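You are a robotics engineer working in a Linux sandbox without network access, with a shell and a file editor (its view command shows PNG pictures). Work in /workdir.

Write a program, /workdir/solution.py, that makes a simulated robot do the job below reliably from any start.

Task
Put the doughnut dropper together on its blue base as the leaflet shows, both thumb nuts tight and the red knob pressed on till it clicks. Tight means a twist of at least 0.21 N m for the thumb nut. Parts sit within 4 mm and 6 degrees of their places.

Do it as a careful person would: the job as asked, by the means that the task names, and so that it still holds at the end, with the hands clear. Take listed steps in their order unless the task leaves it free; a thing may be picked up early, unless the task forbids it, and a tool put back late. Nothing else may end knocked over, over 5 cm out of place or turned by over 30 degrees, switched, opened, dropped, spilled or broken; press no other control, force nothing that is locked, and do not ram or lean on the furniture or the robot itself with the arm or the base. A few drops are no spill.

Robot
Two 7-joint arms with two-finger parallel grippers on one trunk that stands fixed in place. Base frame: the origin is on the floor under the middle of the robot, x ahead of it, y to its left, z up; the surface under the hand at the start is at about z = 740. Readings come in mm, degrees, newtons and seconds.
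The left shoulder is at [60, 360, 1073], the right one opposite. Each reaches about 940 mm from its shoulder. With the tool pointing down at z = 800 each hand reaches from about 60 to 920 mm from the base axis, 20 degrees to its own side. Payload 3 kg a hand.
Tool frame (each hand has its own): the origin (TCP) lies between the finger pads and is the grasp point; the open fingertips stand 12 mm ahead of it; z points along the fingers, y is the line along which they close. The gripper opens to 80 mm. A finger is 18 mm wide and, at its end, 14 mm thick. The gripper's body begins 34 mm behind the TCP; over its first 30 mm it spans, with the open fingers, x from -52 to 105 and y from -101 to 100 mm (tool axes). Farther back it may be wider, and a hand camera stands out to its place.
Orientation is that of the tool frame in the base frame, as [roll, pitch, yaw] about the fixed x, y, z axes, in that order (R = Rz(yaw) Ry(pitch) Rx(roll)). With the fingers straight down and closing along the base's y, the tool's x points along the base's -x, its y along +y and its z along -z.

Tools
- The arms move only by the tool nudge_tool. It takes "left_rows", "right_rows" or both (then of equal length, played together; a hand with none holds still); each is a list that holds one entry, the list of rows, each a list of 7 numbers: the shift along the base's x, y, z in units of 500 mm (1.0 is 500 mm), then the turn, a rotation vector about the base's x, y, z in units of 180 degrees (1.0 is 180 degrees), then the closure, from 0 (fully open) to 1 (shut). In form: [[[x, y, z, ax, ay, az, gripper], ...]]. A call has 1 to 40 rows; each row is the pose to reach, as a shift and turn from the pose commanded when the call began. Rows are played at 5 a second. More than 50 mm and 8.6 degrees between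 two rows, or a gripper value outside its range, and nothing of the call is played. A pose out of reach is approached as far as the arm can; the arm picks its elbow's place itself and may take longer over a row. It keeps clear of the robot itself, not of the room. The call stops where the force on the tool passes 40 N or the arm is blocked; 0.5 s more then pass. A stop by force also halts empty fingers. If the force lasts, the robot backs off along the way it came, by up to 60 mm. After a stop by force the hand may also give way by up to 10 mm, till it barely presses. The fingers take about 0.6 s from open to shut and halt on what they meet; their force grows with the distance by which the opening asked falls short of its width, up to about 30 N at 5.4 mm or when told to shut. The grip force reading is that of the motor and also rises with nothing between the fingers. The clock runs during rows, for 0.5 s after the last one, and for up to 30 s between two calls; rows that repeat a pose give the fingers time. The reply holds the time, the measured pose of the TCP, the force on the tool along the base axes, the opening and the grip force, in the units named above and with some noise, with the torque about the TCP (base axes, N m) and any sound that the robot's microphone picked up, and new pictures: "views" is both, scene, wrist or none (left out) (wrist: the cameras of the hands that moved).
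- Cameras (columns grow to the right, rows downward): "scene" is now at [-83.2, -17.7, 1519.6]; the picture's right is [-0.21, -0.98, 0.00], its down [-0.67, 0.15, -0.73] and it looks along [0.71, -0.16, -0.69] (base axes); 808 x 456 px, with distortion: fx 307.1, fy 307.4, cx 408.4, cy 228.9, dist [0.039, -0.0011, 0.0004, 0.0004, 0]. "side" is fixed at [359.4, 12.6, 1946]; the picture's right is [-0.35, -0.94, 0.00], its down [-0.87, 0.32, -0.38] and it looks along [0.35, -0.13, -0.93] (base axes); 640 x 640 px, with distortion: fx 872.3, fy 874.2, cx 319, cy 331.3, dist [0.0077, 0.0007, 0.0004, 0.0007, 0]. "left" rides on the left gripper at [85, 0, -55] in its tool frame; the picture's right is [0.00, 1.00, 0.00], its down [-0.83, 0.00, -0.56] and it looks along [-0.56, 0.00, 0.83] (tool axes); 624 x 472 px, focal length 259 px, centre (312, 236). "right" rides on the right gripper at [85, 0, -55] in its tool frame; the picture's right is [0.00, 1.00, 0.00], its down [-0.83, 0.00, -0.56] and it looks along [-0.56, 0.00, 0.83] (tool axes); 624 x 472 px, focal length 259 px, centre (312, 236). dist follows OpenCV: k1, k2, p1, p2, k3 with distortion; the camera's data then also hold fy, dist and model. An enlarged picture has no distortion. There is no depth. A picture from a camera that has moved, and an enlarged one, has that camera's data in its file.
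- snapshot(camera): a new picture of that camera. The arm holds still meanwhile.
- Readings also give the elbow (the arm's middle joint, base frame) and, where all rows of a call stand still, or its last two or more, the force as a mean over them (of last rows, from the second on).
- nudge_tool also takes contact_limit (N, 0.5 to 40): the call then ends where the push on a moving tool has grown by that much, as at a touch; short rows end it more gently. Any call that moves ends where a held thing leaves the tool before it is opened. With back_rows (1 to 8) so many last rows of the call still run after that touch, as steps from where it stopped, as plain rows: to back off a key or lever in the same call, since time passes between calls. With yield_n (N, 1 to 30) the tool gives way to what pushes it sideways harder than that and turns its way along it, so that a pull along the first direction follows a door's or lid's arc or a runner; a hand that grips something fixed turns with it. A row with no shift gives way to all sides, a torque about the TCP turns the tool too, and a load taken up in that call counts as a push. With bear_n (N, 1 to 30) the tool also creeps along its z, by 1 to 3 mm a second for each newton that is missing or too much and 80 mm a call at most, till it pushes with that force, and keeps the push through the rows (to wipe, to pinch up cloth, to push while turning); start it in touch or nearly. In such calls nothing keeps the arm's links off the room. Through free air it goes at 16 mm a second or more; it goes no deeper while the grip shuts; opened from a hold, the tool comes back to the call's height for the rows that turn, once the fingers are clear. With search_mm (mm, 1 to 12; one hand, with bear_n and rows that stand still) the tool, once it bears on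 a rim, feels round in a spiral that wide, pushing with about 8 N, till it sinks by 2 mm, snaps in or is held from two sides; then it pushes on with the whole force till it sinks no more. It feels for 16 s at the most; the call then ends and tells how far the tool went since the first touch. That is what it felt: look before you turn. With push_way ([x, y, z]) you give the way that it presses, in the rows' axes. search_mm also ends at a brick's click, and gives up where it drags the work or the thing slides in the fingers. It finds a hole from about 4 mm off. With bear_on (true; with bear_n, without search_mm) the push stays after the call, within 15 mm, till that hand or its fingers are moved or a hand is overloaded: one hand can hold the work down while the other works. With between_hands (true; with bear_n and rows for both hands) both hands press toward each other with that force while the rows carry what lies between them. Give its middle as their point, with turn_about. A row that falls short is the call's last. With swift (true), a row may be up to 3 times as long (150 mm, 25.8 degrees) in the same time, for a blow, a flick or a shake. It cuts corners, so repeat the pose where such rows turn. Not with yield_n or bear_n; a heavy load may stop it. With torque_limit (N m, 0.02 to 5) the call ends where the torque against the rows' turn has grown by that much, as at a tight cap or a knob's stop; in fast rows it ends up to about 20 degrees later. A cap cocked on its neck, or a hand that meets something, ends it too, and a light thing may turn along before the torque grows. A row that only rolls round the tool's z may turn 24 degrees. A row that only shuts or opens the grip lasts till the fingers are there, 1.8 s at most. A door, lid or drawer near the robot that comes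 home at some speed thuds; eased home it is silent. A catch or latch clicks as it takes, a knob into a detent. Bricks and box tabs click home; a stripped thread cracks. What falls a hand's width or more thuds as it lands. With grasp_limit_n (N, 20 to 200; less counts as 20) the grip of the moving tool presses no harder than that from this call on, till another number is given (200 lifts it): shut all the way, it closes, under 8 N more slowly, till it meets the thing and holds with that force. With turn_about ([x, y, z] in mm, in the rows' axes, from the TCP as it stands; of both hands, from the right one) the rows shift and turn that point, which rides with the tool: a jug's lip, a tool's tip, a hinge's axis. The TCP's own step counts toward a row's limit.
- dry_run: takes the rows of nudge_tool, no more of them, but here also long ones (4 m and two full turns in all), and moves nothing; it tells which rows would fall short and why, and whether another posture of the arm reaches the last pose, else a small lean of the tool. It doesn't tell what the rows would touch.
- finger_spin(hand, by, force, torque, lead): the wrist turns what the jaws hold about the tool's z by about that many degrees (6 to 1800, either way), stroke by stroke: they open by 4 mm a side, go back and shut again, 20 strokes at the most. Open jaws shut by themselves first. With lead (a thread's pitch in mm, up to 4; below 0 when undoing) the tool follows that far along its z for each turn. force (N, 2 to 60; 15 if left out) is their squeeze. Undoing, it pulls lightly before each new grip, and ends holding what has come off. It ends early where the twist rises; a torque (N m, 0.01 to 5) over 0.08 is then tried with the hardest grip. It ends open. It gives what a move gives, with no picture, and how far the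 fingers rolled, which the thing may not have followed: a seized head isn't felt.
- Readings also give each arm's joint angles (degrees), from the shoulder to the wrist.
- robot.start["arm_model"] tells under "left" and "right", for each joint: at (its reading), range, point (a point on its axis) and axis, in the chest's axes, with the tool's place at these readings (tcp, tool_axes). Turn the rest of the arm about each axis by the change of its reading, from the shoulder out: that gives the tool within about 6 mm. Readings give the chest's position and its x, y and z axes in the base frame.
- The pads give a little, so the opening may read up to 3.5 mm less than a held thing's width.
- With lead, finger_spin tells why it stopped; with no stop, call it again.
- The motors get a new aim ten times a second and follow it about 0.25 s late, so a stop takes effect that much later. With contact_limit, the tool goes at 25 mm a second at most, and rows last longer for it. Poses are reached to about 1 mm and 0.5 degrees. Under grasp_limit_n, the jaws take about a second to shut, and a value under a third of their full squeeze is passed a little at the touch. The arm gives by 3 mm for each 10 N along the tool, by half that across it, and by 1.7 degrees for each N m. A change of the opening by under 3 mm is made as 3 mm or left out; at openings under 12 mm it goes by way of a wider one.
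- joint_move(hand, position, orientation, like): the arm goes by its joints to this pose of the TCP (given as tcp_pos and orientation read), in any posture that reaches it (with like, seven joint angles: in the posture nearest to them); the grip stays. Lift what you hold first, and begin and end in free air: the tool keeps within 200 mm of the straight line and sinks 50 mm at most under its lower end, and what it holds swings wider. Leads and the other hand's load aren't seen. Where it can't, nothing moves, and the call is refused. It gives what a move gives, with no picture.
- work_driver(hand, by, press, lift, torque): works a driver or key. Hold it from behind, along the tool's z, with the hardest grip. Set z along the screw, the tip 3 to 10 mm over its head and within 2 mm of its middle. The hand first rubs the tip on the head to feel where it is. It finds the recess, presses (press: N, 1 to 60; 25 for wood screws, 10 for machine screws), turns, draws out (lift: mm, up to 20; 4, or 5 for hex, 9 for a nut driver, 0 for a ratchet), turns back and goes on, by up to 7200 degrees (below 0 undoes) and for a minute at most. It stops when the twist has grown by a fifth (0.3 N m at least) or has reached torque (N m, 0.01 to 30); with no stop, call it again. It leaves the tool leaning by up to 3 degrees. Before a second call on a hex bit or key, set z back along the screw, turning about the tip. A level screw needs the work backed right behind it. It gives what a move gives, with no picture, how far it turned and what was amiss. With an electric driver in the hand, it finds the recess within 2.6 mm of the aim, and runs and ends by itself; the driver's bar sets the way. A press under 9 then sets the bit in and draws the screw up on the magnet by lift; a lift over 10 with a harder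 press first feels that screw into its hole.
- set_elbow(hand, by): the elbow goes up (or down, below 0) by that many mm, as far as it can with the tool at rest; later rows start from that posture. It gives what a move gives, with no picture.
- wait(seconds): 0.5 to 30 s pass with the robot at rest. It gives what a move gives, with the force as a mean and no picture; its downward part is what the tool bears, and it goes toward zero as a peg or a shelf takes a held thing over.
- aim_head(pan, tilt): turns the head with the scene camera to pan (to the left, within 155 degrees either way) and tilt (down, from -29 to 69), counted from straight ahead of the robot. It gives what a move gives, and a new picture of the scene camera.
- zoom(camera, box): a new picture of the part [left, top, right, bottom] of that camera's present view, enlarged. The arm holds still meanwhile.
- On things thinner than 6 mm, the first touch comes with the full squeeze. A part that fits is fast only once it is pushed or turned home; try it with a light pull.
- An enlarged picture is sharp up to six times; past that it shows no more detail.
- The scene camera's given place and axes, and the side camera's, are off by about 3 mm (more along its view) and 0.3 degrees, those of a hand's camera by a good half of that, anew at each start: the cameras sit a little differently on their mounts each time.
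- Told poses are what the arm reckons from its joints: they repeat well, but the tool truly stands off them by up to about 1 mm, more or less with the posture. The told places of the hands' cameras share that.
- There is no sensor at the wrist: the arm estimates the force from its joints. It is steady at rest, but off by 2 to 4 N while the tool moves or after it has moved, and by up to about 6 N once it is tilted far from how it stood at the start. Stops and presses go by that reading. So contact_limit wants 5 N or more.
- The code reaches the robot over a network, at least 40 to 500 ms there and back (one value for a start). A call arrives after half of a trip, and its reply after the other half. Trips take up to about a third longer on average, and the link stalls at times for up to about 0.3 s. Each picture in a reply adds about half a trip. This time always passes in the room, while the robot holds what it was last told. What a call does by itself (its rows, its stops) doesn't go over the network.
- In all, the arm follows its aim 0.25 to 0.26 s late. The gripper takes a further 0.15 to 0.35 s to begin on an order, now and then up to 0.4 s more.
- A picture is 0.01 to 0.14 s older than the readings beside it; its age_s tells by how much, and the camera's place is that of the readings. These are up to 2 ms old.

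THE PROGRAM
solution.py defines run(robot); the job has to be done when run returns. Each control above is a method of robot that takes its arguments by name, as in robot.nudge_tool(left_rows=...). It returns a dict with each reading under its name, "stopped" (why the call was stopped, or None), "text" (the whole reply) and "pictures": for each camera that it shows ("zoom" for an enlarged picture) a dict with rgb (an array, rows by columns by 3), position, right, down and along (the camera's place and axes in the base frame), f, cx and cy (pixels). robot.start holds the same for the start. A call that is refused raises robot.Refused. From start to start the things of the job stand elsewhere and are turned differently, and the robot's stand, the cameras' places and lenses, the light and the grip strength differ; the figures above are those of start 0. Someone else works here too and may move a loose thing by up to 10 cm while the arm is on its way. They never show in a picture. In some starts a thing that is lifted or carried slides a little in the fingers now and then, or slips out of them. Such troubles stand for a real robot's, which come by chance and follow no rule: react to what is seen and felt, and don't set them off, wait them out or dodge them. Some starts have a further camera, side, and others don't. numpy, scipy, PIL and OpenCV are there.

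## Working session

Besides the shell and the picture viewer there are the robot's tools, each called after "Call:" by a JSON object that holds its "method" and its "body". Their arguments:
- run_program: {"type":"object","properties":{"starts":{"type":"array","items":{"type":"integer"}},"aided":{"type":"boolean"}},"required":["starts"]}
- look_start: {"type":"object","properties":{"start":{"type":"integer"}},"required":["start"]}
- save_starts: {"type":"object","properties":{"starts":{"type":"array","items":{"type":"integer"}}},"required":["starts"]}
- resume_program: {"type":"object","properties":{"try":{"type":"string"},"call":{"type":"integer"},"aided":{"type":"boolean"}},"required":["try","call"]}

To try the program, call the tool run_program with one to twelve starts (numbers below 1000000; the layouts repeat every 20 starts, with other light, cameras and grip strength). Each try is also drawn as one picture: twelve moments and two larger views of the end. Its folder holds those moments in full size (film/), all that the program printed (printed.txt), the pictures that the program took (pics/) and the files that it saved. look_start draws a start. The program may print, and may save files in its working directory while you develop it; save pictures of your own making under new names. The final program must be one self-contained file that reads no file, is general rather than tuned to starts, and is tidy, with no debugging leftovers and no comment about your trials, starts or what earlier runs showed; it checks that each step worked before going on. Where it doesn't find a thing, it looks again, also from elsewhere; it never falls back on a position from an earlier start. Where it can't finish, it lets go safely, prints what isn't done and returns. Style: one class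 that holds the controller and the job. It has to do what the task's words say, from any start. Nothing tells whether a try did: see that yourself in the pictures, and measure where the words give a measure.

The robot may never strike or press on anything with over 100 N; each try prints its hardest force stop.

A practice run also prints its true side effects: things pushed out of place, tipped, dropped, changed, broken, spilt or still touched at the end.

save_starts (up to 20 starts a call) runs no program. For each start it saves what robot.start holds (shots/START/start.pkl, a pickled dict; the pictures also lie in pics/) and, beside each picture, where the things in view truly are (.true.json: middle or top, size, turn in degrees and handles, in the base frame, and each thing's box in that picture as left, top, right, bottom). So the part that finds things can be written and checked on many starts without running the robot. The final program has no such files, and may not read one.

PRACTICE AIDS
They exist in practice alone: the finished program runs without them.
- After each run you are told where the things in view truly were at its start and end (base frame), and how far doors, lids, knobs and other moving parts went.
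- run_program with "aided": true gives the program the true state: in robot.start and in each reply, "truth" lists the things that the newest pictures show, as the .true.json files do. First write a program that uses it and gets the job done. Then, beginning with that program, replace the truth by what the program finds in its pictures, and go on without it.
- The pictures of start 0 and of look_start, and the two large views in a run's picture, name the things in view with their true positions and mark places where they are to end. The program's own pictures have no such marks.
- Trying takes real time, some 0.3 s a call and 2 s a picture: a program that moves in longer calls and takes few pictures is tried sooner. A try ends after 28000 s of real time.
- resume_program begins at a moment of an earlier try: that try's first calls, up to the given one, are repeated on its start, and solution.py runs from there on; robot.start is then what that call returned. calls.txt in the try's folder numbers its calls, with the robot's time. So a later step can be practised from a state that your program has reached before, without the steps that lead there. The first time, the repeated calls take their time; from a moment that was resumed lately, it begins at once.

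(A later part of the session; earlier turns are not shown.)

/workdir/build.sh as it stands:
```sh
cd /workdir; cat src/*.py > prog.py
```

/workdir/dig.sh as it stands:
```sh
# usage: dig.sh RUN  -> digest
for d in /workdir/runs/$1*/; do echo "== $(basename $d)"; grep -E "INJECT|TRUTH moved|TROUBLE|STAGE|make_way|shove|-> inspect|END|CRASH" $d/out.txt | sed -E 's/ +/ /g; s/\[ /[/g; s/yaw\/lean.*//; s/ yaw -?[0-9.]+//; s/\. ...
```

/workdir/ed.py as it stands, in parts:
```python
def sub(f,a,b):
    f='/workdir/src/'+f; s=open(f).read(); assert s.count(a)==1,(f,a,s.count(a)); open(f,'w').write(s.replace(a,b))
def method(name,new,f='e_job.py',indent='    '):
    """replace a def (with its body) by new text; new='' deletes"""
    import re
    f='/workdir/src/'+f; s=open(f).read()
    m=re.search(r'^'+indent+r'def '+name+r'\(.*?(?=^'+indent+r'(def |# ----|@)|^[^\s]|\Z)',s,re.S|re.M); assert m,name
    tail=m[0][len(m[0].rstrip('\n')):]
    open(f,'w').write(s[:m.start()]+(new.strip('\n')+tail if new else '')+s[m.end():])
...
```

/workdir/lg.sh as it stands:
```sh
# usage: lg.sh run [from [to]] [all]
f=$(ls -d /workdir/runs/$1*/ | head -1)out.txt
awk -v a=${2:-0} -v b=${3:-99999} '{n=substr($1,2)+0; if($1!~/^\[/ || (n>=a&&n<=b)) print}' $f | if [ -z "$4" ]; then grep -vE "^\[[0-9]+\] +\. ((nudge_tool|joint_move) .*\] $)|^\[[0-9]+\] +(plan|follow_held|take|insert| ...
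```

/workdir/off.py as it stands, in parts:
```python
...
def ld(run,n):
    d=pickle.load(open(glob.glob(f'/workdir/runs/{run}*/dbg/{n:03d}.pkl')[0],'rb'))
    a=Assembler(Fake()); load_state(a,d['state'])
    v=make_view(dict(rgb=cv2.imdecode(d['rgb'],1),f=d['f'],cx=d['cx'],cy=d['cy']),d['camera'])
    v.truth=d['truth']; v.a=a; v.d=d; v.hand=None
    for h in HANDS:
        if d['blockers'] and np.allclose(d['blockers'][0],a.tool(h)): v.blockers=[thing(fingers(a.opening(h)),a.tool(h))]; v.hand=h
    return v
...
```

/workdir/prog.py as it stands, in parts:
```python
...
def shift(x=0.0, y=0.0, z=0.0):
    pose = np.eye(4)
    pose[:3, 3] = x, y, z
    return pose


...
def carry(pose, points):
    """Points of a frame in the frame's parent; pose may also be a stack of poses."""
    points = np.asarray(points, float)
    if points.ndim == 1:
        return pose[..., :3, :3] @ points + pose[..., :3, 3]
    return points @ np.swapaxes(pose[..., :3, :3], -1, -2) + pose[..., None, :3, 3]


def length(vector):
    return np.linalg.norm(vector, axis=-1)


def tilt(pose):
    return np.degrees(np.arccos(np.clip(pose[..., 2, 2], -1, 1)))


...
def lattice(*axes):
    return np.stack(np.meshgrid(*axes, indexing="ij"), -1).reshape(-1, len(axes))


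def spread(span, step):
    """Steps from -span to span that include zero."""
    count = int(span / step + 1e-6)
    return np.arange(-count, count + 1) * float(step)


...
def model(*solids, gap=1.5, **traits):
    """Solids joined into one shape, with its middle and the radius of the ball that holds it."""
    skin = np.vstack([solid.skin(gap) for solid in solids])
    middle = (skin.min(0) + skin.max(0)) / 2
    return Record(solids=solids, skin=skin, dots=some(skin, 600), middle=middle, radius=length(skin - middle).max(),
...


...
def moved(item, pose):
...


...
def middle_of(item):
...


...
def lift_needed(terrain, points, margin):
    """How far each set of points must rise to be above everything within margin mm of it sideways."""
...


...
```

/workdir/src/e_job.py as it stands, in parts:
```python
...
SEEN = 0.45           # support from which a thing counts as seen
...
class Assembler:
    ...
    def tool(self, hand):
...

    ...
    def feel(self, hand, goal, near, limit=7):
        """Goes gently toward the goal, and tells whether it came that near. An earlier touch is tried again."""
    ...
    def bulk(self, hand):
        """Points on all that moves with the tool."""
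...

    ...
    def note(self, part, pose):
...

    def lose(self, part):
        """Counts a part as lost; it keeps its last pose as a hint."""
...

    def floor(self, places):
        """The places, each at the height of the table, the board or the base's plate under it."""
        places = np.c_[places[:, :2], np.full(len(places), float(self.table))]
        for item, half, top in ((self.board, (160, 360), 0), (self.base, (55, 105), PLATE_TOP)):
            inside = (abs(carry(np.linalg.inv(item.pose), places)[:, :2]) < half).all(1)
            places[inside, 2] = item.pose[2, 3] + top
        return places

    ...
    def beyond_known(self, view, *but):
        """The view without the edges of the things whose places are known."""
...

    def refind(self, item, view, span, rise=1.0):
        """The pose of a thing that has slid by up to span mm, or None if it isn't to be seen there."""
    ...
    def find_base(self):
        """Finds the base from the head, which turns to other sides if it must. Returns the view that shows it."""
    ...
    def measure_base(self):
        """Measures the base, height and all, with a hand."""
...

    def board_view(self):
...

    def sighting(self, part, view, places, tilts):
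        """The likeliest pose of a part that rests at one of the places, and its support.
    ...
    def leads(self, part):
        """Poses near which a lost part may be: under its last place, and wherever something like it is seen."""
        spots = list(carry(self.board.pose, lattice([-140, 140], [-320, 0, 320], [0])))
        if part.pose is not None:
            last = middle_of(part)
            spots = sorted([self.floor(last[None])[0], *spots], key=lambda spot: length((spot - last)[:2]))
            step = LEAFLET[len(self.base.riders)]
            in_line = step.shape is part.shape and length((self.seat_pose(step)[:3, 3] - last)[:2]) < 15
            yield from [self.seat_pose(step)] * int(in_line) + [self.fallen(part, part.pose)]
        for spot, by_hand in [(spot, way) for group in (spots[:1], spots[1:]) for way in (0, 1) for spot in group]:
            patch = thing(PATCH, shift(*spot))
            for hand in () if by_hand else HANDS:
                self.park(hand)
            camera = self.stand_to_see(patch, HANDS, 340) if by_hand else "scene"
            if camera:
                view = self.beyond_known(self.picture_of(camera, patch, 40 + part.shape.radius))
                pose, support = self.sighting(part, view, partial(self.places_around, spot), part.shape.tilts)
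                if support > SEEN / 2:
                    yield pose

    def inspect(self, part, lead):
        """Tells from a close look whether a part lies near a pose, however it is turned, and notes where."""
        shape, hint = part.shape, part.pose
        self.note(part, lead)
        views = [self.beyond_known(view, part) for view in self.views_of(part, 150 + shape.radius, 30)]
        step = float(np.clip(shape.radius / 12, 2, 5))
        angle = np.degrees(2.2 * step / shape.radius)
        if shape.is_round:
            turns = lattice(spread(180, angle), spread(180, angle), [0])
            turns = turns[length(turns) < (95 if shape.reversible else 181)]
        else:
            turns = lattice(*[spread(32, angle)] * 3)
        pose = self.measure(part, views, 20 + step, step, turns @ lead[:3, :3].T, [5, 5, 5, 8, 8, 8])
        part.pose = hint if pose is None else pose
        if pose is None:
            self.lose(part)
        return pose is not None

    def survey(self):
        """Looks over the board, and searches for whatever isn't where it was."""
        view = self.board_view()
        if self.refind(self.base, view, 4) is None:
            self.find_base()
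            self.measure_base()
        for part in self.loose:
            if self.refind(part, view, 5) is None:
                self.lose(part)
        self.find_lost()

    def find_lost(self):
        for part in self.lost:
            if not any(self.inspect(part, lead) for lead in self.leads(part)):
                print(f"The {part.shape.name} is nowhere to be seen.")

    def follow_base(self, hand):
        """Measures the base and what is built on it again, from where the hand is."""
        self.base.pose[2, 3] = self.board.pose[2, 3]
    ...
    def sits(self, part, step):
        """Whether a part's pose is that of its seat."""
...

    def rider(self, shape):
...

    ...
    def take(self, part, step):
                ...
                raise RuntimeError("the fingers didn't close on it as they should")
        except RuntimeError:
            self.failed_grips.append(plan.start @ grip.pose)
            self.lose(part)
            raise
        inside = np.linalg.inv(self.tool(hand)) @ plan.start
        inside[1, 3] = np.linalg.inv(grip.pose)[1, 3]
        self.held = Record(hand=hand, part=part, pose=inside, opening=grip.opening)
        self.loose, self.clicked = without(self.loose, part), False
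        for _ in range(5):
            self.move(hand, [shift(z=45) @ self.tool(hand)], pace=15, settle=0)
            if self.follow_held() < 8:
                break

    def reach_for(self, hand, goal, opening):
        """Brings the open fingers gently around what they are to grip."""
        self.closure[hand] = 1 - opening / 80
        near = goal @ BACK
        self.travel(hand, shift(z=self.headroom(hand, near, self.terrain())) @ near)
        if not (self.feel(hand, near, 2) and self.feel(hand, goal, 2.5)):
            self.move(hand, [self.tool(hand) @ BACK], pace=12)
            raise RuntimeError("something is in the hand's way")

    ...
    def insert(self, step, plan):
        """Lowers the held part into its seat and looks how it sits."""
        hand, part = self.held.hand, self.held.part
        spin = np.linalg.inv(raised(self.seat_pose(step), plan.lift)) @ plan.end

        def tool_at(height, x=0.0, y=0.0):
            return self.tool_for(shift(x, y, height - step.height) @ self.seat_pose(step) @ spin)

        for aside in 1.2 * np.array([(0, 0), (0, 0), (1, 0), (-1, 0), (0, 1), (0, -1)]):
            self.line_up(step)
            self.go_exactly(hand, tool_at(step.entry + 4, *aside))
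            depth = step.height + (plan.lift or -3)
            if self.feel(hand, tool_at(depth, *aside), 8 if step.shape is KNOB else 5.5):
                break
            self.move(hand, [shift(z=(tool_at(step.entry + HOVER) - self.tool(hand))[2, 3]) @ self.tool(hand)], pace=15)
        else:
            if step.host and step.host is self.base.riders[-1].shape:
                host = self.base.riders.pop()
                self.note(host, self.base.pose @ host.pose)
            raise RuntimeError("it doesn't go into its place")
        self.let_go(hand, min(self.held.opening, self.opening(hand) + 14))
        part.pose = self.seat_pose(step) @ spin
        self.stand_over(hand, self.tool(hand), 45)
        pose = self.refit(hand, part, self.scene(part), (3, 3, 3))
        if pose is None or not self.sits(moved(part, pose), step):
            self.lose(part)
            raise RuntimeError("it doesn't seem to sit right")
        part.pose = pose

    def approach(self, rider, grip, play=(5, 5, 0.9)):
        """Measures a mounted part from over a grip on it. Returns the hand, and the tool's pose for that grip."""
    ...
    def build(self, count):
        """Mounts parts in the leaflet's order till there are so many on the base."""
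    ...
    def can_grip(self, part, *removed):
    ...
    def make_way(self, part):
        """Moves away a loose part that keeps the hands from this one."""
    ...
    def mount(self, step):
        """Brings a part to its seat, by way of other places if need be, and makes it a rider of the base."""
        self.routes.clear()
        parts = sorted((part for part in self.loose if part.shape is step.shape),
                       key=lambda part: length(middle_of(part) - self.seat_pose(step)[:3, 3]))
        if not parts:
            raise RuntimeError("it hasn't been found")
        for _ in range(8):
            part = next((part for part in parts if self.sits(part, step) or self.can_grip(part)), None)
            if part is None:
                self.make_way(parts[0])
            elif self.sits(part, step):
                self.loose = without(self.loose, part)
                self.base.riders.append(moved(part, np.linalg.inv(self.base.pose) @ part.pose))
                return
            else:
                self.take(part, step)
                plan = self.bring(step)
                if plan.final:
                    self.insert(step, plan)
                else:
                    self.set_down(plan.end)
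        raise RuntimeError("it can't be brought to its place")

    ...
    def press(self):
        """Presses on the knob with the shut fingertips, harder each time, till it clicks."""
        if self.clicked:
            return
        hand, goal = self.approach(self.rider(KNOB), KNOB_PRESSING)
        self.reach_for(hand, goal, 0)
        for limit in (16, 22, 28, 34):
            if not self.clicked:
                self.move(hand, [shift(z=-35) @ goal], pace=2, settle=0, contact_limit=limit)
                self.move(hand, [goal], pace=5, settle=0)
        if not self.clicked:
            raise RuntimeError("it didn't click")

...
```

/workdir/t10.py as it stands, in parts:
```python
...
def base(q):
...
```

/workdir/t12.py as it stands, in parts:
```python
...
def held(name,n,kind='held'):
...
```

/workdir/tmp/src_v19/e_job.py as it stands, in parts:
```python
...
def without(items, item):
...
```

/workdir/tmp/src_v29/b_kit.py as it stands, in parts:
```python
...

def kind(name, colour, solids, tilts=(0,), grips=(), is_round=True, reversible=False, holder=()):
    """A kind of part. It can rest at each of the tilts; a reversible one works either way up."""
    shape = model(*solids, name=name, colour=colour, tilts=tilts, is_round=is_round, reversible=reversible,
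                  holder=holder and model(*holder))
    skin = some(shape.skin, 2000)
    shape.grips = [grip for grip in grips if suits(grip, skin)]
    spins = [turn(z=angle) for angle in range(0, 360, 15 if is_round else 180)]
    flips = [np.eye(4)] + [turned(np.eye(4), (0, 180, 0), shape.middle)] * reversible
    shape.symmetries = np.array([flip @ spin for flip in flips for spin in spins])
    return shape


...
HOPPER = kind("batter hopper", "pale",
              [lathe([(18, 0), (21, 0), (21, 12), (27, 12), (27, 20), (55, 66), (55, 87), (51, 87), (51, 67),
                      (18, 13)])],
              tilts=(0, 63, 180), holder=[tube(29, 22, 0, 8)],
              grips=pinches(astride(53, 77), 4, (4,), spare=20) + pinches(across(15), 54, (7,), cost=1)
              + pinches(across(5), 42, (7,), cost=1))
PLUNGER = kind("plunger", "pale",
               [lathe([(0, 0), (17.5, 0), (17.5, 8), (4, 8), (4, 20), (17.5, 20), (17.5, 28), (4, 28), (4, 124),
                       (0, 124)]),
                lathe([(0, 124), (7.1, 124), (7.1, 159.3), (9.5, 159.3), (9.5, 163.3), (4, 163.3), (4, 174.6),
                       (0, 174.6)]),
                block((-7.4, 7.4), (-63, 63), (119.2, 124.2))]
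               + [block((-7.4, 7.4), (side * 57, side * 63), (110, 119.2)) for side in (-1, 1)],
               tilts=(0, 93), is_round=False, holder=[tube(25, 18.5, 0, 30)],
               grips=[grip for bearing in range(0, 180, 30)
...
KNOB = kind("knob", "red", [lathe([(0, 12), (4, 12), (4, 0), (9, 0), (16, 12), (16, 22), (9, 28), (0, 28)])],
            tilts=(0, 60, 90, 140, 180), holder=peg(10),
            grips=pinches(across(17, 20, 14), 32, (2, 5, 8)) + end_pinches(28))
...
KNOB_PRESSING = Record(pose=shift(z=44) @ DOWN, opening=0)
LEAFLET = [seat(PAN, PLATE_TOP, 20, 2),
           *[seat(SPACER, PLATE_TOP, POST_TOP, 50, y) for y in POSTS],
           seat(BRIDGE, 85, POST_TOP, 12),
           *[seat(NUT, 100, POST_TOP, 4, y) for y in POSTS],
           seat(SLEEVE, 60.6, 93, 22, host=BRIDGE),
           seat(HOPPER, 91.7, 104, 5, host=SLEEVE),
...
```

```bash
cd /workdir && cat > tmp/e2.py <<'EOF'
import sys; sys.path.insert(0,'/workdir')
from ed import *
sub('b_kit.py','''def kind(name, colour, solids, tilts=(0,), grips=(), is_round=True, reversible=False, holder=()):
    """A kind of part. It can rest at each of the tilts; a reversible one works either way up."""
    shape = model(*solids, name=name, colour=colour, tilts=tilts, is_round=is_round, reversible=reversible,
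                  holder=holder and model(*holder))
''','''def kind(name, colour, solids, tilts=(0,), leans=(), grips=(), is_round=True, reversible=False, holder=()):
    """A kind of part. It rests at one of the tilts, or against something tall at about one of the leans.

    A reversible one works either way up."""
    shape = model(*solids, name=name, colour=colour, tilts=tilts, leans=leans, is_round=is_round,
                  reversible=reversible, holder=holder and model(*holder))
''')
sub('b_kit.py','''               tilts=(0, 93), is_round=False,''','''               tilts=(0, 93), leans=(20, 35, 50, 65, 80), is_round=False,''')
sub('e_job.py','''                pose, support = self.sighting(part, view, partial(self.places_around, spot), part.shape.tilts)
                if support > SEEN / 2:
                    yield pose
''','''                for tilts in filter(None, (part.shape.tilts, spot is spots[0] and part.shape.leans)):
                    pose, support = self.sighting(part, view, partial(self.places_around, spot), tilts)
                    if support > SEEN / 2:
                        yield pose
''')
sub('e_job.py','''            turns = lattice(*[spread(32, angle)] * 3)
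''','''            turns = lattice(spread(32, angle), spread(32, angle), spread(90 if 10 < tilt(lead) < 85 else 32, angle))
''')
method('survey','''
    def survey(self):
        """Looks over the board, and searches for whatever isn't where it was. A part that only perches on top
        of the others may have been knocked off."""
        view, last = self.board_view(), LEAFLET[max(len(self.base.riders) - 1, 0)]
        doubtful = last.shape is HOPPER or (last.shape is KNOB and not self.clicked)
        if doubtful:
            self.disown()
        if self.refind(self.base, view, 4) is None:
            self.find_base()
            self.measure_base()
        for part in self.loose:
            if self.refind(part, view, 5) is None:
                self.lose(part)
        if doubtful:
            self.adopt(last)
        self.find_lost()
''')
sub('e_job.py','''    def floor(self, places):''','''    def adopt(self, step):
        """Makes a rider of the loose part that sits in a seat; tells whether there is one."""
        for part in self.loose:
            if part.shape is step.shape and self.sits(part, step):
                self.loose = without(self.loose, part)
                self.base.riders.append(moved(part, np.linalg.inv(self.base.pose) @ part.pose))
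                return True
        return False

    def disown(self):
        """Counts the last rider as a loose part again."""
        part = self.base.riders.pop()
        self.note(part, self.base.pose @ part.pose)

    def floor(self, places):''')
sub('e_job.py','''                host = self.base.riders.pop()
                self.note(host, self.base.pose @ host.pose)
''','''                self.disown()
''')
sub('e_job.py','''            part = next((part for part in parts if self.sits(part, step) or self.can_grip(part)), None)
            if part is None:
                self.make_way(parts[0])
            elif self.sits(part, step):
                self.loose = without(self.loose, part)
                self.base.riders.append(moved(part, np.linalg.inv(self.base.pose) @ part.pose))
                return
            else:
''','''            if self.adopt(step):
                return
            part = next(filter(self.can_grip, parts), None)
            if part is None:
                self.make_way(parts[0])
            else:
''')
sub('e_job.py','''        if self.clicked:
            return
        hand, goal = self.approach(self.rider(KNOB), KNOB_PRESSING)''','''        self.build(len(LEAFLET))
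        if self.clicked:
            return
        hand, goal = self.approach(self.rider(KNOB), KNOB_PRESSING)''')
sub('e_job.py','''        self.loose, self.clicked = without(self.loose, part), False
''','''        self.loose, self.clicked = without(self.loose, part), False
        if 35 < tilt(part.pose) < 145:
            self.draw_out()
''')
sub('e_job.py','''    def reach_for(self''','''    def draw_out(self):
        """Draws the held part sideways, by the least way, from under whatever stands over it."""
        hand, terrain = self.held.hand, self.terrain()
        points = carry(self.tool(hand), self.bulk(hand))
        if lift_needed(terrain, points, 0) > 25:
            shifts = lattice(spread(100, 10), spread(100, 10), [4])
            clear = shifts[lift_needed(terrain, points + shifts[:, None], 5) < 15]
            if len(clear):
                self.feel(hand, shift(*clear[length(clear).argmin()]) @ self.tool(hand), 3, limit=12)

    def reach_for(self''')
EOF
python3 tmp/e2.py && bash build.sh && cat > tmp/t5.py <<'EOF'
import sys; sys.path.insert(0,'/workdir')
from off import *
for n in (348,359):
    v=ld('029_start116',n); a=v.a; part=a.lost[0]; T=v.truth['dropper plunger'][0]; print(T['centre'],T['tilt'])
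    spot=a.floor(middle_of(part)[None])[0]; w=a.beyond_known(v)
    t=time.time(); q,s=a.sighting(part,w,partial(a.places_around,spot),PLUNGER.leans)
    print(np.round(carry(q,PLUNGER.middle)-T['centre']),round(float(tilt(q))),round(s,2),round(time.time()-t))
EOF
python3 tmp/t5.py; bash lg.sh 029_start116 328 362 | grep -v "fit plunger \[[0-9]*, " | cut -c1-170
```

```text
[676.0, -172.0, 807.0] 51
[-3. -1. -2.] 65 0.4 14
[676.0, -172.0, 807.0] 51
[-65.  42.  15.] 35 0.4 82
[328] . nudge_tool r 6 {'contact_limit': 7} t 867.4 [815.6 -444.2 913.7] o 33.3 F [-0.6, -2.8, 2.0] q [9 51 -24 68 20 65 73] hardest press of base, trunk or arm so far: 3
[329] . nudge_tool r 2 t 869.0 [815.5 -444.4 913.6] o 18.2 F [-0.8, -2.9, 2.2] q [9 51 -24 67 20 65 73] hardest press of base, trunk or arm so far: 38 N | stops so far: 2
[330] . nudge_tool r 4 t 870.5 [815.8 -444.8 958.2] o 18.2 F [0.5, -1.6, -0.6] q [8 49 -24 65 19 70 74] hardest press of base, trunk or arm so far: 38 N | stops so far: 2
[331] fit plunger [331] sup 0.85 [816.2 -445. 884.7] tilt 0.3 d [-0.1 0.1 0.8] err [0.2 -1. 0.7] ttilt 0
[331] -> right final cost 0.09 w lift 0 yaw/lean (-89, 0) (1, 0) [816.1 -445.1 957.4] [748.1 -119.4 972.3]
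[331] INJECT drop {'step': 8, 'at': 355, 'tilt': 30, 'up': 30}
[332] . nudge_tool r 13 t 878.4 [670.2 -167.4 994.9] o 18.2 F [0.5, -3.5, -0.2] q [26 20 -10 103 3 58 28] hardest press of base, trunk or arm so far: 38 N | stops so far:
[333] . nudge_tool r 9 t 881.3 [670.3 -167.4 1025. ] o 34.3 F [1.8, -0.5, 3.4] q [17 39 -6 67 16 102 23] heard: thud | hardest press of base, trunk or arm so far: 38 N | 
[334] . nudge_tool r 6 t 883.3 [670.1 -167.3 1049.9] o 0.0 F [3.2, 0.0, 0.4] q [17 38 -6 64 16 106 24] hardest press of base, trunk or arm so far: 38 N | stops so far: 2
[334] TROUBLE it slipped out of the fingers
[334] free_hands (real 1252s)
[335] . nudge_tool r 5 t 885.0 [669.9 -168.2 1079.9] o 0.0 F [2.0, -0.4, 2.2] q [16 39 -6 59 16 110 25] hardest press of base, trunk or arm so far: 38 N | stops so far: 2
[336] . nudge_tool r 9 t 887.7 [650.1 -269.2 1140.9] o 0.0 F [-0.4, -2.1, 2.3] q [17 6 -9 100 1 73 8] hardest press of base, trunk or arm so far: 38 N | stops so far: 2
[337] . joint_move r t 891.0 [440.1 -360.2 1140. ] o 0.0 F [1.0, -1.6, 1.3] q [-1 -32 0 140 0 72 -90] hardest press of base, trunk or arm so far: 38 N | stops so far: 2
[337] survey (real 1260s)
[338] fit base [338] sup 0.91 [750.5 -120.8 809.3] tilt 0.0 d [3. -0. 0.2] err [2.5 0.2 2.3] ttilt 0
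[338] fit knob [338] sup 0.83 [793.8 -371.2 765.6] tilt 0.0 d [0.1 -0. -0. ] err [3.8 -1.2 -0.4] ttilt 0
[338] inspect plunger (real 1262s)
[339] . joint_move r t 895.2 [650.4 -269.4 1140. ] o 0.0 F [0.6, -2.6, -0.1] q [15 6 -6 100 1 73 8] hardest press of base, trunk or arm so far: 38 N | stops so far: 2
[340] . nudge_tool r 12 t 898.5 [591.8 -185.1 967.3] o 79.9 F [0.7, -1.2, 1.2] q [18 9 0 123 0 48 -12] hardest press of base, trunk or arm so far: 38 N | stops so far: 2
[342] . nudge_tool r 12 t 902.3 [650.3 -270.2 1140.2] o 79.9 F [2.3, -2.3, 1.2] q [13 6 -5 100 1 73 8] hardest press of base, trunk or arm so far: 38 N | stops so far: 2
[343] . joint_move r t 903.4 [650.4 -270.4 1140.3] o 79.9 F [2.8, -2.2, 1.3] q [21 7 -13 100 2 73 8] hardest press of base, trunk or arm so far: 38 N | stops so far: 2
[344] . nudge_tool r 20 t 908.3 [658.9 -202.2 967.6] o 79.9 F [-0.2, -2.4, 2.2] q [15 18 0 110 0 52 -105] hardest press of base, trunk or arm so far: 38 N | stops so far:
[345] fit plunger [341] sup 0.31 [662. -175.5 818.3] tilt 37.0 d [0.1 0.1 -0.1] err [-14. -3.5 11.3] ttilt 51
[345] fit plunger [345] sup 0.21 [661.8 -175.7 818.4] tilt 37.0 d [-0.1 -0.1 0. ] err [-14.2 -3.7 11.4] ttilt 51
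[345] -> inspect False
[346] . nudge_tool r 20 t 937.7 [650.5 -270.4 1140. ] o 79.9 F [2.1, -1.2, 1.7] q [18 6 -10 100 1 73 8] hardest press of base, trunk or arm so far: 38 N | stops so far: 2
[347] . joint_move r t 941.0 [439.9 -360. 1140.4] o 79.9 F [2.8, -2.3, -0.1] q [-1 -32 1 140 0 72 -90] hardest press of base, trunk or arm so far: 38 N | stops so far: 2
[348] fit plunger [348] sup 0.42 [608.1 -170.4 827.4] tilt 0.0 d [-26.6 -10.6 -158.5] err [-67.9 1.6 20.4] ttilt 51
[348] inspect plunger (real 1356s)
[349] . joint_move r t 951.0 [650.1 -269.7 1140.5] o 79.9 F [1.1, -2.8, 1.7] q [15 6 -6 100 1 74 8] hardest press of base, trunk or arm so far: 38 N | stops so far: 2
[350] . nudge_tool r 12 t 954.3 [565.3 -195.6 969.9] o 79.9 F [1.5, -2.0, 1.2] q [19 5 -1 129 0 47 -12] hardest press of base, trunk or arm so far: 38 N | stops so far: 2
[352] . nudge_tool r 12 t 958.0 [650.1 -270.6 1140.1] o 79.9 F [-0.6, -1.3, 1.3] q [14 6 -5 100 1 73 8] hardest press of base, trunk or arm so far: 38 N | stops so far: 2
[353] . joint_move r t 959.2 [649.9 -270.9 1140.1] o 79.9 F [-0.5, -1.1, 0.7] q [22 7 -15 100 2 73 8] hardest press of base, trunk or arm so far: 38 N | stops so far: 2
[354] . nudge_tool r 20 t 964.1 [633. -212.7 970.2] o 79.9 F [1.3, -1.0, 1.4] q [18 14 -3 116 1 51 -106] hardest press of base, trunk or arm so far: 38 N | stops so far: 
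[355] fit plunger [351] sup 0.34 [628.3 -185.7 801.8] tilt 15.1 d [-0. 0. 0.] err [-47.7 -13.7 -5.2] ttilt 51
[355] fit plunger [355] sup 0.24 [628.3 -185.7 801.8] tilt 15.1 d [0. 0. -0.] err [-47.7 -13.7 -5.2] ttilt 51
[355] -> inspect False
[356] . nudge_tool r 20 t 991.8 [651. -269.5 1140.1] o 79.9 F [-0.5, 0.2, 0.1] q [19 7 -11 100 1 73 8] hardest press of base, trunk or arm so far: 38 N | stops so far: 2
[357] . joint_move r t 992.7 [650.9 -269.4 1140.2] o 79.9 F [-0.5, 0.5, 0.0] q [19 7 -11 100 1 73 8] hardest press of base, trunk or arm so far: 38 N | stops so far: 2
[358] . nudge_tool r 12 t 996.0 [541.9 -213.3 970. ] o 79.9 F [0.5, -1.7, 2.7] q [23 0 -6 134 0 46 -13] hardest press of base, trunk or arm so far: 38 N | stops so far: 2
[359] fit plunger [359] sup 0.4 [773.9 -214.4 854.9] tilt 0.0 d [139.2 -54.5 -131. ] err [97.9 -42.4 47.9] ttilt 51
[359] inspect plunger (real 1480s)
[360] . nudge_tool r 10 t 1023.5 [749.8 -257.4 997.6] o 79.9 F [1.1, -1.6, 2.9] q [16 30 -9 87 5 63 -54] hardest press of base, trunk or arm so far: 38 N | stops so far: 
[362] . nudge_tool r 15 t 1027.9 [815.9 -238.7 997.2] o 79.9 F [0.0, -1.9, -0.2] q [5 47 7 59 -5 74 -139] hardest press of base, trunk or arm so far: 38 N | stops so far:
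```

```bash
cd /workdir && cat > solution.py <<'EOF'
import sys; sys.path.insert(0,'/workdir')
import devrun
def act(a,log):
    a.survey(); a.run()
def run(robot): devrun.run(robot,resume='/workdir/runs/029_start116/dbg/state337.st',action=act,omit=['tighten'])
EOF
```

```text
(no output)
```

Call:
{"method": "resume_program", "body": {"try": "runs/029_start116", "call": 337, "aided": true}}

```text
start 116: the program ran to its end; ended at 1352 s after 150 calls; force stops 0; side effects: none; picture: runs/031_start116/film.png
truly, at the start (base frame, mm): dropper base middle [748.0, -121.0, 807.0], turned -89.0 degrees; drip pan middle [691.0, 168.0, 764.0], turned -89.0 degrees; bridge plate middle [697.0, -377.0, 770.0], turned -89.0 degrees; forming sleeve middle [788.0, -290.0, 774.0], turned -89.0 degrees; batter hopper middle [817.0, 136.0, 795.0], turned -89.0 degrees; dropper plunger middle [817.0, -444.0, 839.0], turned 1.0 degrees; spacer tube middle [734.0, 34.0, 787.0], turned -89.0 degrees; spacer tube middle [794.0, 36.0, 787.0], turned -89.0 degrees; plunger knob middle [790.0, -370.0, 766.0], turned -179.0 degrees; thumb nut middle [668.0, 77.0, 760.0], turned -179.0 degrees; thumb nut middle [670.0, 17.0, 760.0], turned -179.0 degrees
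truly, at the end (base frame, mm): dropper base middle [748.0, -121.0, 807.0], turned -89.0 degrees; drip pan middle [749.0, -121.0, 779.0], turned -149.0 degrees; bridge plate middle [748.0, -120.0, 841.0], turned -88.0 degrees; forming sleeve middle [748.0, -119.0, 834.0], turned -42.0 degrees; batter hopper middle [748.0, -119.0, 887.0], turned -91.0 degrees; dropper plunger middle [748.0, -120.0, 898.0], turned -88.0 degrees; spacer tube middle [750.0, -200.0, 802.0], turned 156.0 degrees; spacer tube middle [746.0, -41.0, 802.0], turned -147.0 degrees; plunger knob middle [748.0, -120.0, 989.0], turned -162.0 degrees; thumb nut middle [746.0, -41.0, 860.0], turned -178.0 degrees; thumb nut middle [750.0, -201.0, 860.0], turned -148.0 degrees
The dropper is put together.
```

```bash
cd /workdir; bash lg.sh 031_start116 | grep -v "fit plunger \[[0-9]*, " | grep -v " \. " | cut -c1-170 | head -60; cat > solution.py <<'EOF'
import sys; sys.path.insert(0,'/workdir')
import devrun
def act(a,log):
    a.survey(); a.run()
def run(robot): devrun.run(robot,resume='/workdir/runs/029_start109/dbg/state296.st',action=act,omit=['tighten'])
EOF
```

```text
[337] survey (real 0s)
[338] fit base [338] sup 0.93 [750.3 -120.8 809.2] tilt 0.0 d [2.8 -0.1 0.1] err [2.3 0.2 2.2] ttilt 0
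[338] fit knob [338] sup 0.82 [793.6 -371.2 765.6] tilt 0.0 d [-0.1 0. -0. ] err [3.6 -1.2 -0.4] ttilt 0
[338] fit batter hopper [338] sup 0.91 [751.1 -119.2 886.6] tilt 0.3 d [3.2 0.1 0. ] err [3.1 -0.2 -0.4] ttilt 0
[338] inspect plunger (real 2s)
[344] fit plunger [341] sup 0.18 [661.5 -183.2 817.6] tilt 37.8 d [-0.1 0.2 0.1] err [-14.5 -11.2 10.6] ttilt 51
[344] fit plunger [344] sup 0.35 [661.5 -183.5 817.3] tilt 37.8 d [-0. -0.2 -0.1] err [-14.5 -11.5 10.3] ttilt 51
[344] -> inspect False
[348] fit plunger [348] sup 0.44 [608. -169.8 827.4] tilt 0.0 d [-26.7 -9.9 -158.5] err [-68. 2.2 20.4] ttilt 51
[348] inspect plunger (real 100s)
[356] fit plunger [351] sup 0.35 [628.6 -174.7 802.9] tilt 10.0 d [-0. -0. -0.1] err [-47.4 -2.7 -4.1] ttilt 51
[356] fit plunger [356] sup 0.23 [628.5 -174.5 803. ] tilt 10.0 d [-0.1 0.2 0.1] err [-47.5 -2.5 -4. ] ttilt 51
[356] -> inspect False
[356] fit plunger [348] sup 0.39 [673.7 -173. 804.9] tilt 65.0 d [39.1 -13.1 -181.1] err [-2.3 -1. -2.1] ttilt 51
[356] inspect plunger (real 163s)
[364] fit plunger [361] sup 0.62 [676.2 -172.5 806.9] tilt 50.7 d [0.4 0. -0.3] err [0.2 -0.5 -0.1] ttilt 51
[364] fit plunger [364] sup 0.58 [675.7 -172.3 807. ] tilt 50.7 d [-0. 0.2 -0.2] err [-0.3 -0.3 0. ] ttilt 51
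[364] -> inspect True
[364] mount plunger (real 254s)
[364] -> right STAGE tilt 0 cost 14.24 w 8 lift 0 yaw/lean (38, -51) (-225, -70) [684.9 -177.1 818.4] [516.9 168.3 841.9]
[369] fit plunger [369] sup 0.65 [676.4 -172.4 806.8] tilt 50.7 d [0.6 0.1 -0.5] err [0.4 -0.4 -0.2] ttilt 51
[369] -> right STAGE tilt 0 cost 14.54 w 8 lift 0 yaw/lean (38, -51) (-225, -70) [685.1 -179.3 819.8] [518.9 166.3 842.9]
[378] fit plunger [378] sup 0.58 [665.6 -182. 854.8] tilt 49.9 d [-0.1 0.5 -0.4] err [0.6 -0. -0.2] ttilt 50
[379] fit plunger [379] sup 0.47 [664.8 -184. 856. ] tilt 52.5 d [-0.9 -1.5 0.8] err [-0.2 -2. 1. ] ttilt 50
[379] -> held change [-0.6 0.3 2.7] [-8.1 -1.5 -2.9]
[381] fit plunger [381] sup 0.6 [665.9 -182.3 900. ] tilt 50.2 d [0. -0.1 0.1] err [0.9 -0.3 -0. ] ttilt 50
[382] fit plunger [382] sup 0.6 [665.9 -182.3 900. ] tilt 50.1 d [0. -0. 0.1] err [0.9 -0.3 -0. ] ttilt 50
[382] -> right STAGE tilt 0 cost 8.65 w lift 0 yaw/lean (37, -51) (-235, -69) [674.3 -189.6 913.8] [518. 164.9 843.5]
[386] fit plunger [386] sup 0.61 [513.6 171.6 853. ] tilt 0.9 d [-0. 0.2 -0.1] err [-0.4 0.6 1. ] ttilt 1
[386] set_down (real 369s)
[389] inspect plunger (real 377s)
[402] fit plunger [395] sup 0.76 [514.4 169.3 828. ] tilt 0.3 d [-0. -0.2 -0. ] err [-0.6 -0.7 1. ] ttilt 0
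[402] fit plunger [402] sup 0.78 [514.5 169.5 827.9] tilt 0.3 d [-0. 0.1 -0. ] err [-0.5 -0.5 0.9] ttilt 0
[402] -> inspect True
[402] -> right final cost 0.15 w 19 lift 0 yaw/lean (16, 0) (62, 0) [514.8 169.4 902. ] [748.2 -119.4 972.7]
[409] fit plunger [409] sup 0.79 [514.7 169.6 827.7] tilt 0.3 d [0.2 0.2 -0.3] err [-0.3 -0.4 0.7] ttilt 0
[409] -> right final cost 0.15 w 19 lift 0 yaw/lean (16, 0) (62, 0) [515.1 169.5 901.7] [748.2 -119.4 972.7]
[417] fit plunger [417] sup 0.72 [515.2 169.5 872.5] tilt 0.1 d [0.6 0.1 0.1] err [0.2 -0.5 0.5] ttilt 0
[417] -> right final cost 0.06 w lift 0 yaw/lean (15, 1) (61, 0) [514.6 169.5 946.7] [748. -119.7 973. ]
[420] fit plunger [420] sup 0.8 [747.7 -118.7 984.3] tilt 0.5 d [-0.2 -0.1 0.4] err [-0.3 0.3 0.3] ttilt 0
[421] fit base [421] sup 0.88 [747.4 -120.4 809.2] tilt 0.0 d [-0.1 0.3 0. ] err [-0.6 0.6 2.2] ttilt 0
[422] fit plunger [422] sup 0.79 [747.6 -118.7 984.3] tilt 0.5 d [-0.1 -0. -0. ] err [-0.4 0.3 0.3] ttilt 0
[434] fit plunger [434] sup 0.89 [747.9 -119.2 898. ] tilt 0.1 d [-0.1 -0.1 -0.8] err [-0.1 -0.2 0. ] ttilt 0
[434] mount knob (real 502s)
[434] -> right final cost 0.02 w 32 lift 0 yaw/lean (15, 0) (32, 0) [793.7 -371.2 770.6] [748.2 -119.2 993.8]
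[439] fit knob [439] sup 0.73 [789.6 -369.7 765.8] tilt 0.0 d [-4.1 1.5 0.2] err [-0.4 0.3 -0.2] ttilt 0
[439] -> right final cost 0.02 w 32 lift 0 yaw/lean (15, 0) (32, 0) [789.6 -369.7 770.8] [748.2 -119.2 993.8]
[445] fit knob [445] sup 0.72 [788.6 -370.2 811.7] tilt 0.5 d [-1. -0.3 1.2] err [-1.4 -0.2 0.7] ttilt 0
[445] -> right final cost 0.02 w lift 0 yaw/lean (15, 1) (31, 1) [790.7 -369.6 815.1] [749.1 -118.5 993.4]
[448] fit knob [448] sup 0.73 [748.5 -119.2 1034.5] tilt 0.1 d [0. 0. -0.] err [-0.5 -0.2 0.5] ttilt 1
[449] fit base [449] sup 0.88 [747.8 -120.5 809.2] tilt 0.0 d [0.4 -0.1 -0. ] err [-0.2 0.5 2.2] ttilt 0
[450] fit plunger [450] sup 0.9 [748.3 -119.3 898. ] tilt 0.1 d [-0. -0. 0.] err [0.3 -0.3 0. ] ttilt 0
[451] fit base [451] sup 0.93 [747.8 -120.5 809.2] tilt 0.0 d [0. 0. 0.] err [-0.2 0.5 2.2] ttilt 0
[452] fit knob [452] sup 0.74 [748.5 -119.2 1034.5] tilt 0.5 d [-0. -0. 0.] err [-0.5 -0.2 0.5] ttilt 1
[458] fit knob [458] sup 0.69 [749.2 -118.7 989.4] tilt 0.4 d [0.6 0.7 0.5] err [0.2 0.3 -0.6] ttilt 0
[458] press (real 556s)
[460] fit base [460] sup 0.82 [747.4 -120.6 809.2] tilt 0.0 d [-0.4 -0.1 0. ] err [-0.6 0.4 2.2] ttilt 0
[461] fit knob [461] sup 0.69 [749. -118.9 989.5] tilt 0.5 d [0.2 -0.1 0.1] err [-0. 0.1 -0.5] ttilt 0
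[461] -> rider [1.7 1.8 223.2]
[466] straighten (real 567s)
```

Call:
{"method": "resume_program", "body": {"try": "runs/029_start109", "call": 296, "aided": true}}

```text
start 109: the program ran to its end; ended at 1505 s after 283 calls; force stops 0; side effects: none; picture: runs/032_start109/film.png
truly, at the start (base frame, mm): dropper base middle [734.0, -122.0, 807.0], turned -93.0 degrees; drip pan middle [702.0, 170.0, 764.0], turned -93.0 degrees; bridge plate middle [661.0, -373.0, 770.0], turned -93.0 degrees; forming sleeve middle [759.0, -294.0, 774.0], turned -93.0 degrees; batter hopper middle [824.0, 128.0, 795.0], turned -93.0 degrees; dropper plunger middle [775.0, -450.0, 839.0], turned -3.0 degrees; spacer tube middle [734.0, 33.0, 787.0], turned -93.0 degrees; spacer tube middle [794.0, 29.0, 787.0], turned -93.0 degrees; plunger knob middle [754.0, -374.0, 766.0], turned 177.0 degrees; thumb nut middle [671.0, 82.0, 760.0], turned 177.0 degrees; thumb nut middle [668.0, 22.0, 760.0], turned 177.0 degrees
truly, at the end (base frame, mm): dropper base middle [734.0, -122.0, 807.0], turned -93.0 degrees; drip pan middle [734.0, -122.0, 779.0], turned -126.0 degrees; bridge plate middle [735.0, -122.0, 841.0], turned 86.0 degrees; forming sleeve middle [736.0, -122.0, 834.0], turned -112.0 degrees; batter hopper middle [735.0, -123.0, 887.0], turned 136.0 degrees; dropper plunger middle [735.0, -122.0, 898.0], turned 86.0 degrees; spacer tube middle [730.0, -202.0, 802.0], turned -112.0 degrees; spacer tube middle [740.0, -42.0, 802.0], turned -153.0 degrees; plunger knob middle [735.0, -122.0, 989.0], turned -157.0 degrees; thumb nut middle [739.0, -43.0, 860.0], turned 174.0 degrees; thumb nut middle [729.0, -202.0, 860.0], turned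 -120.0 degrees
truly, parts that move: pedal bin lid turns from 0 (shut) to 94 (open) degrees: -0 at the start, -0 to -0 on the way, -0 at the end
Trouble in the task to fit the plunger: it slipped out of the fingers.
The dropper is put together.
```

```bash
cd /workdir; bash dig.sh 032; bash lg.sh 032_start109 | grep -v "fit [a-z ]* \[[0-9]*, " | grep -v " \. " | cut -c1-150 | head -50
```

```text
== 032_start109
[303] -> inspect False
[316] -> inspect True
[323] -> inspect False
[355] -> inspect True
[355] -> left STAGE tilt 63 cost 18.11 w 54 lift 5 
[374] -> left STAGE tilt 63 cost 13.58 w lift 5 
[376] TROUBLE it slipped out of the fingers
[377] T batter hopper [535, 142, 783] tilt 180
[394] -> inspect True
[394] -> right STAGE tilt 63 cost 18.11 w 54 lift 5 
[415] -> right STAGE tilt 63 cost 13.68 w lift 7 
[421] T batter hopper [540, 103, 779] tilt 63
[429] -> inspect True
[461] -> left STAGE tilt 0 cost 9.66 w 14.2 lift 0 
[467] -> left STAGE tilt 0 cost 9.87 w 8 lift 0 
[479] -> left STAGE tilt 0 cost 7.23 w lift 0 
[499] -> inspect True
[579] END real 734
[296] survey (real 0s)
[297] fit base [297] sup 0.72 [737. -122. 810.5] tilt 0.0 d [2.6 0.2 0.5] err [3. -0. 3.5] ttilt 0
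[297] fit knob [297] sup 0.8 [756.6 -377.8 767.4] tilt 0.0 d [-0. -0. -0.] err [2.6 -3.8 1.4] ttilt 0
[297] fit batter hopper [297] sup 0.3 [729.9 -123.9 887.4] tilt 0.0 d [-5.5 -1.7 0. ] err [212.9 78.1 104.4] ttilt 180
[297] inspect plunger (real 2s)
[303] fit plunger [300] sup 0.35 [640.8 -168.1 852.6] tilt 41.3 d [-0. 0. 0.1] err [89.8 -96.1 98.6] ttilt 93
[303] fit plunger [303] sup 0.37 [640.7 -168.1 852.5] tilt 41.3 d [-0.1 -0. -0.1] err [89.7 -96.1 98.5] ttilt 93
[303] -> inspect False
[307] fit plunger [307] sup 0.63 [548.5 -72. 755.6] tilt 93.0 d [-95.3 70.1 -192. ] err [-2.5 -0. 1.6] ttilt 93
[307] inspect plunger (real 57s)
[316] fit plunger [311] sup 0.69 [550.8 -71.9 753.9] tilt 93.2 d [-0.3 0.3 -0.5] err [-0.2 0.1 -0.1] ttilt 93
[316] fit plunger [316] sup 0.78 [551.6 -72.4 754. ] tilt 93.2 d [0.5 -0.3 -0.4] err [0.6 -0.4 0. ] ttilt 93
[316] -> inspect True
[316] inspect batter hopper (real 94s)
[323] fit batter hopper [320] sup 0.17 [740.7 -137.8 883.8] tilt 132.3 d [0.1 -0. -0. ] err [223.7 64.2 100.8] ttilt 180
[323] fit batter hopper [323] sup 0.15 [740.5 -137.8 883.8] tilt 132.3 d [-0.1 0. -0. ] err [223.5 64.2 100.8] ttilt 180
[323] -> inspect False
[323] inspect batter hopper (real 136s)
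[333] fit batter hopper [329] sup 0.4 [760.4 -131.7 902.3] tilt 40.5 d [-0. -0.1 -0. ] err [243.4 70.3 119.3] ttilt 180
[333] fit batter hopper [333] sup 0.12 [760.5 -131.8 902.3] tilt 40.5 d [0.1 -0.1 -0.1] err [243.5 70.2 119.3] ttilt 180
[333] -> inspect False
[338] fit batter hopper [338] sup 0.22 [574.1 -77.1 779.9] tilt 63.0 d [-161.3 45. -107.4] err [57.1 124.9 -3.1] ttilt 180
[342] fit batter hopper [342] sup 0.16 [582.3 -292.3 784.6] tilt 0.0 d [-153.1 -170.2 -102.7] err [65.3 -90.3 1.6] ttilt 180
[346] fit batter hopper [346] sup 0.65 [514.5 -203.4 785.1] tilt 180.0 d [-220.9 -81.2 -102.2] err [-2.5 -1.4 2.1] ttilt 180
[346] inspect batter hopper (real 213s)
[355] fit batter hopper [350] sup 0.87 [516.5 -201.9 783.8] tilt 179.9 d [-0.2 0.3 -0.5] err [-0.5 0.1 0.8] ttilt 180
[355] fit batter hopper [355] sup 0.93 [516.8 -202.2 784.1] tilt 179.9 d [0.1 -0.1 -0.2] err [-0.2 -0.2 1.1] ttilt 180
[355] -> inspect True
[355] mount batter hopper (real 252s)
[355] -> left STAGE tilt 63 cost 18.11 w 54 lift 5 yaw/lean (-106, -50) (-135, 67) [518.2 -197.1 817.3] [521.3 171.1 774.4]
[362] fit batter hopper [362] sup 0.96 [516.3 -202.2 783.6] tilt 179.9 d [-0.4 0. -0.8] err [-0.7 -0.2 0.6] ttilt 180
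[362] -> left STAGE tilt 63 cost 18.11 w 54 lift 5 yaw/lean (-104, -50) (-135, 67) [517.6 -197. 816.6] [521.3 171.1 774.4]
[374] fit batter hopper [374] sup 0.88 [515.2 -203.7 824.3] tilt 179.7 d [-0.3 -1.5 0.4] err [0.2 0.3 0.3] ttilt 180
[374] -> left STAGE tilt 63 cost 13.58 w lift 5 yaw/lean (-104, -50) (-135, 67) [517.3 -195.4 860.6] [518.4 168.2 774.6]
[376] TROUBLE it slipped out of the fingers
[376] free_hands (real 314s)
[377] TRUTH moved batter hopper [535.0, 142.0, 783.0] yaw -64.0 tilt 180
[382] survey (real 322s)
[383] fit base [383] sup 0.73 [737.2 -122.1 810.5] tilt 0.0 d [2.8 0.2 0.5] err [3.2 -0.1 3.5] ttilt 0
[383] fit knob [383] sup 0.8 [756.6 -378. 767.4] tilt 0.0 d [-0. -0.2 -0. ] err [2.6 -4. 1.4] ttilt 0
[383] fit plunger [383] sup 0.72 [549.2 -71.9 754.6] tilt 93.2 d [-1.9 0.2 0.2] err [-1.8 0.1 0.6] ttilt 93
[383] inspect batter hopper (real 324s)
[394] fit batter hopper [387] sup 0.88 [535.1 142. 783.9] tilt 179.8 d [0.1 0. -0.1] err [0.1 0. 0.9] ttilt 180
[394] fit batter hopper [394] sup 0.86 [534.9 142.1 783.9] tilt 179.8 d [-0.2 0.1 -0.2] err [-0.1 0.1 0.9] ttilt 180
[394] -> inspect True
[394] mount batter hopper (real 358s)
[394] -> right STAGE tilt 63 cost 18.11 w 54 lift 5 yaw/lean (-249, -50) (-225, 67) [537. 136.9 817. ] [516.1 126.3 774.4]
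[403] fit batter hopper [403] sup 0.94 [535.1 142. 783.8] tilt 179.8 d [0.1 -0. -0.2] err [0.1 -0. 0.8] ttilt 180
[403] -> right STAGE tilt 63 cost 18.11 w 54 lift 5 yaw/lean (-255, -50) (-225, 67) [536.6 136.7 816.8] [516.1 126.3 774.4]
[415] fit batter hopper [415] sup 0.95 [535.3 141.8 823.8] tilt 179.7 d [0.1 -0.1 -0.1] err [0.3 -0.2 -0.2] ttilt 180
```

```bash
cd /workdir && bash build.sh && cp prog.py solution.py && awk 'length>120' solution.py | wc -l && python3 -m pyflakes solution.py 2>&1 | head
```

```text
0
python3.13: No module named pyflakes
```

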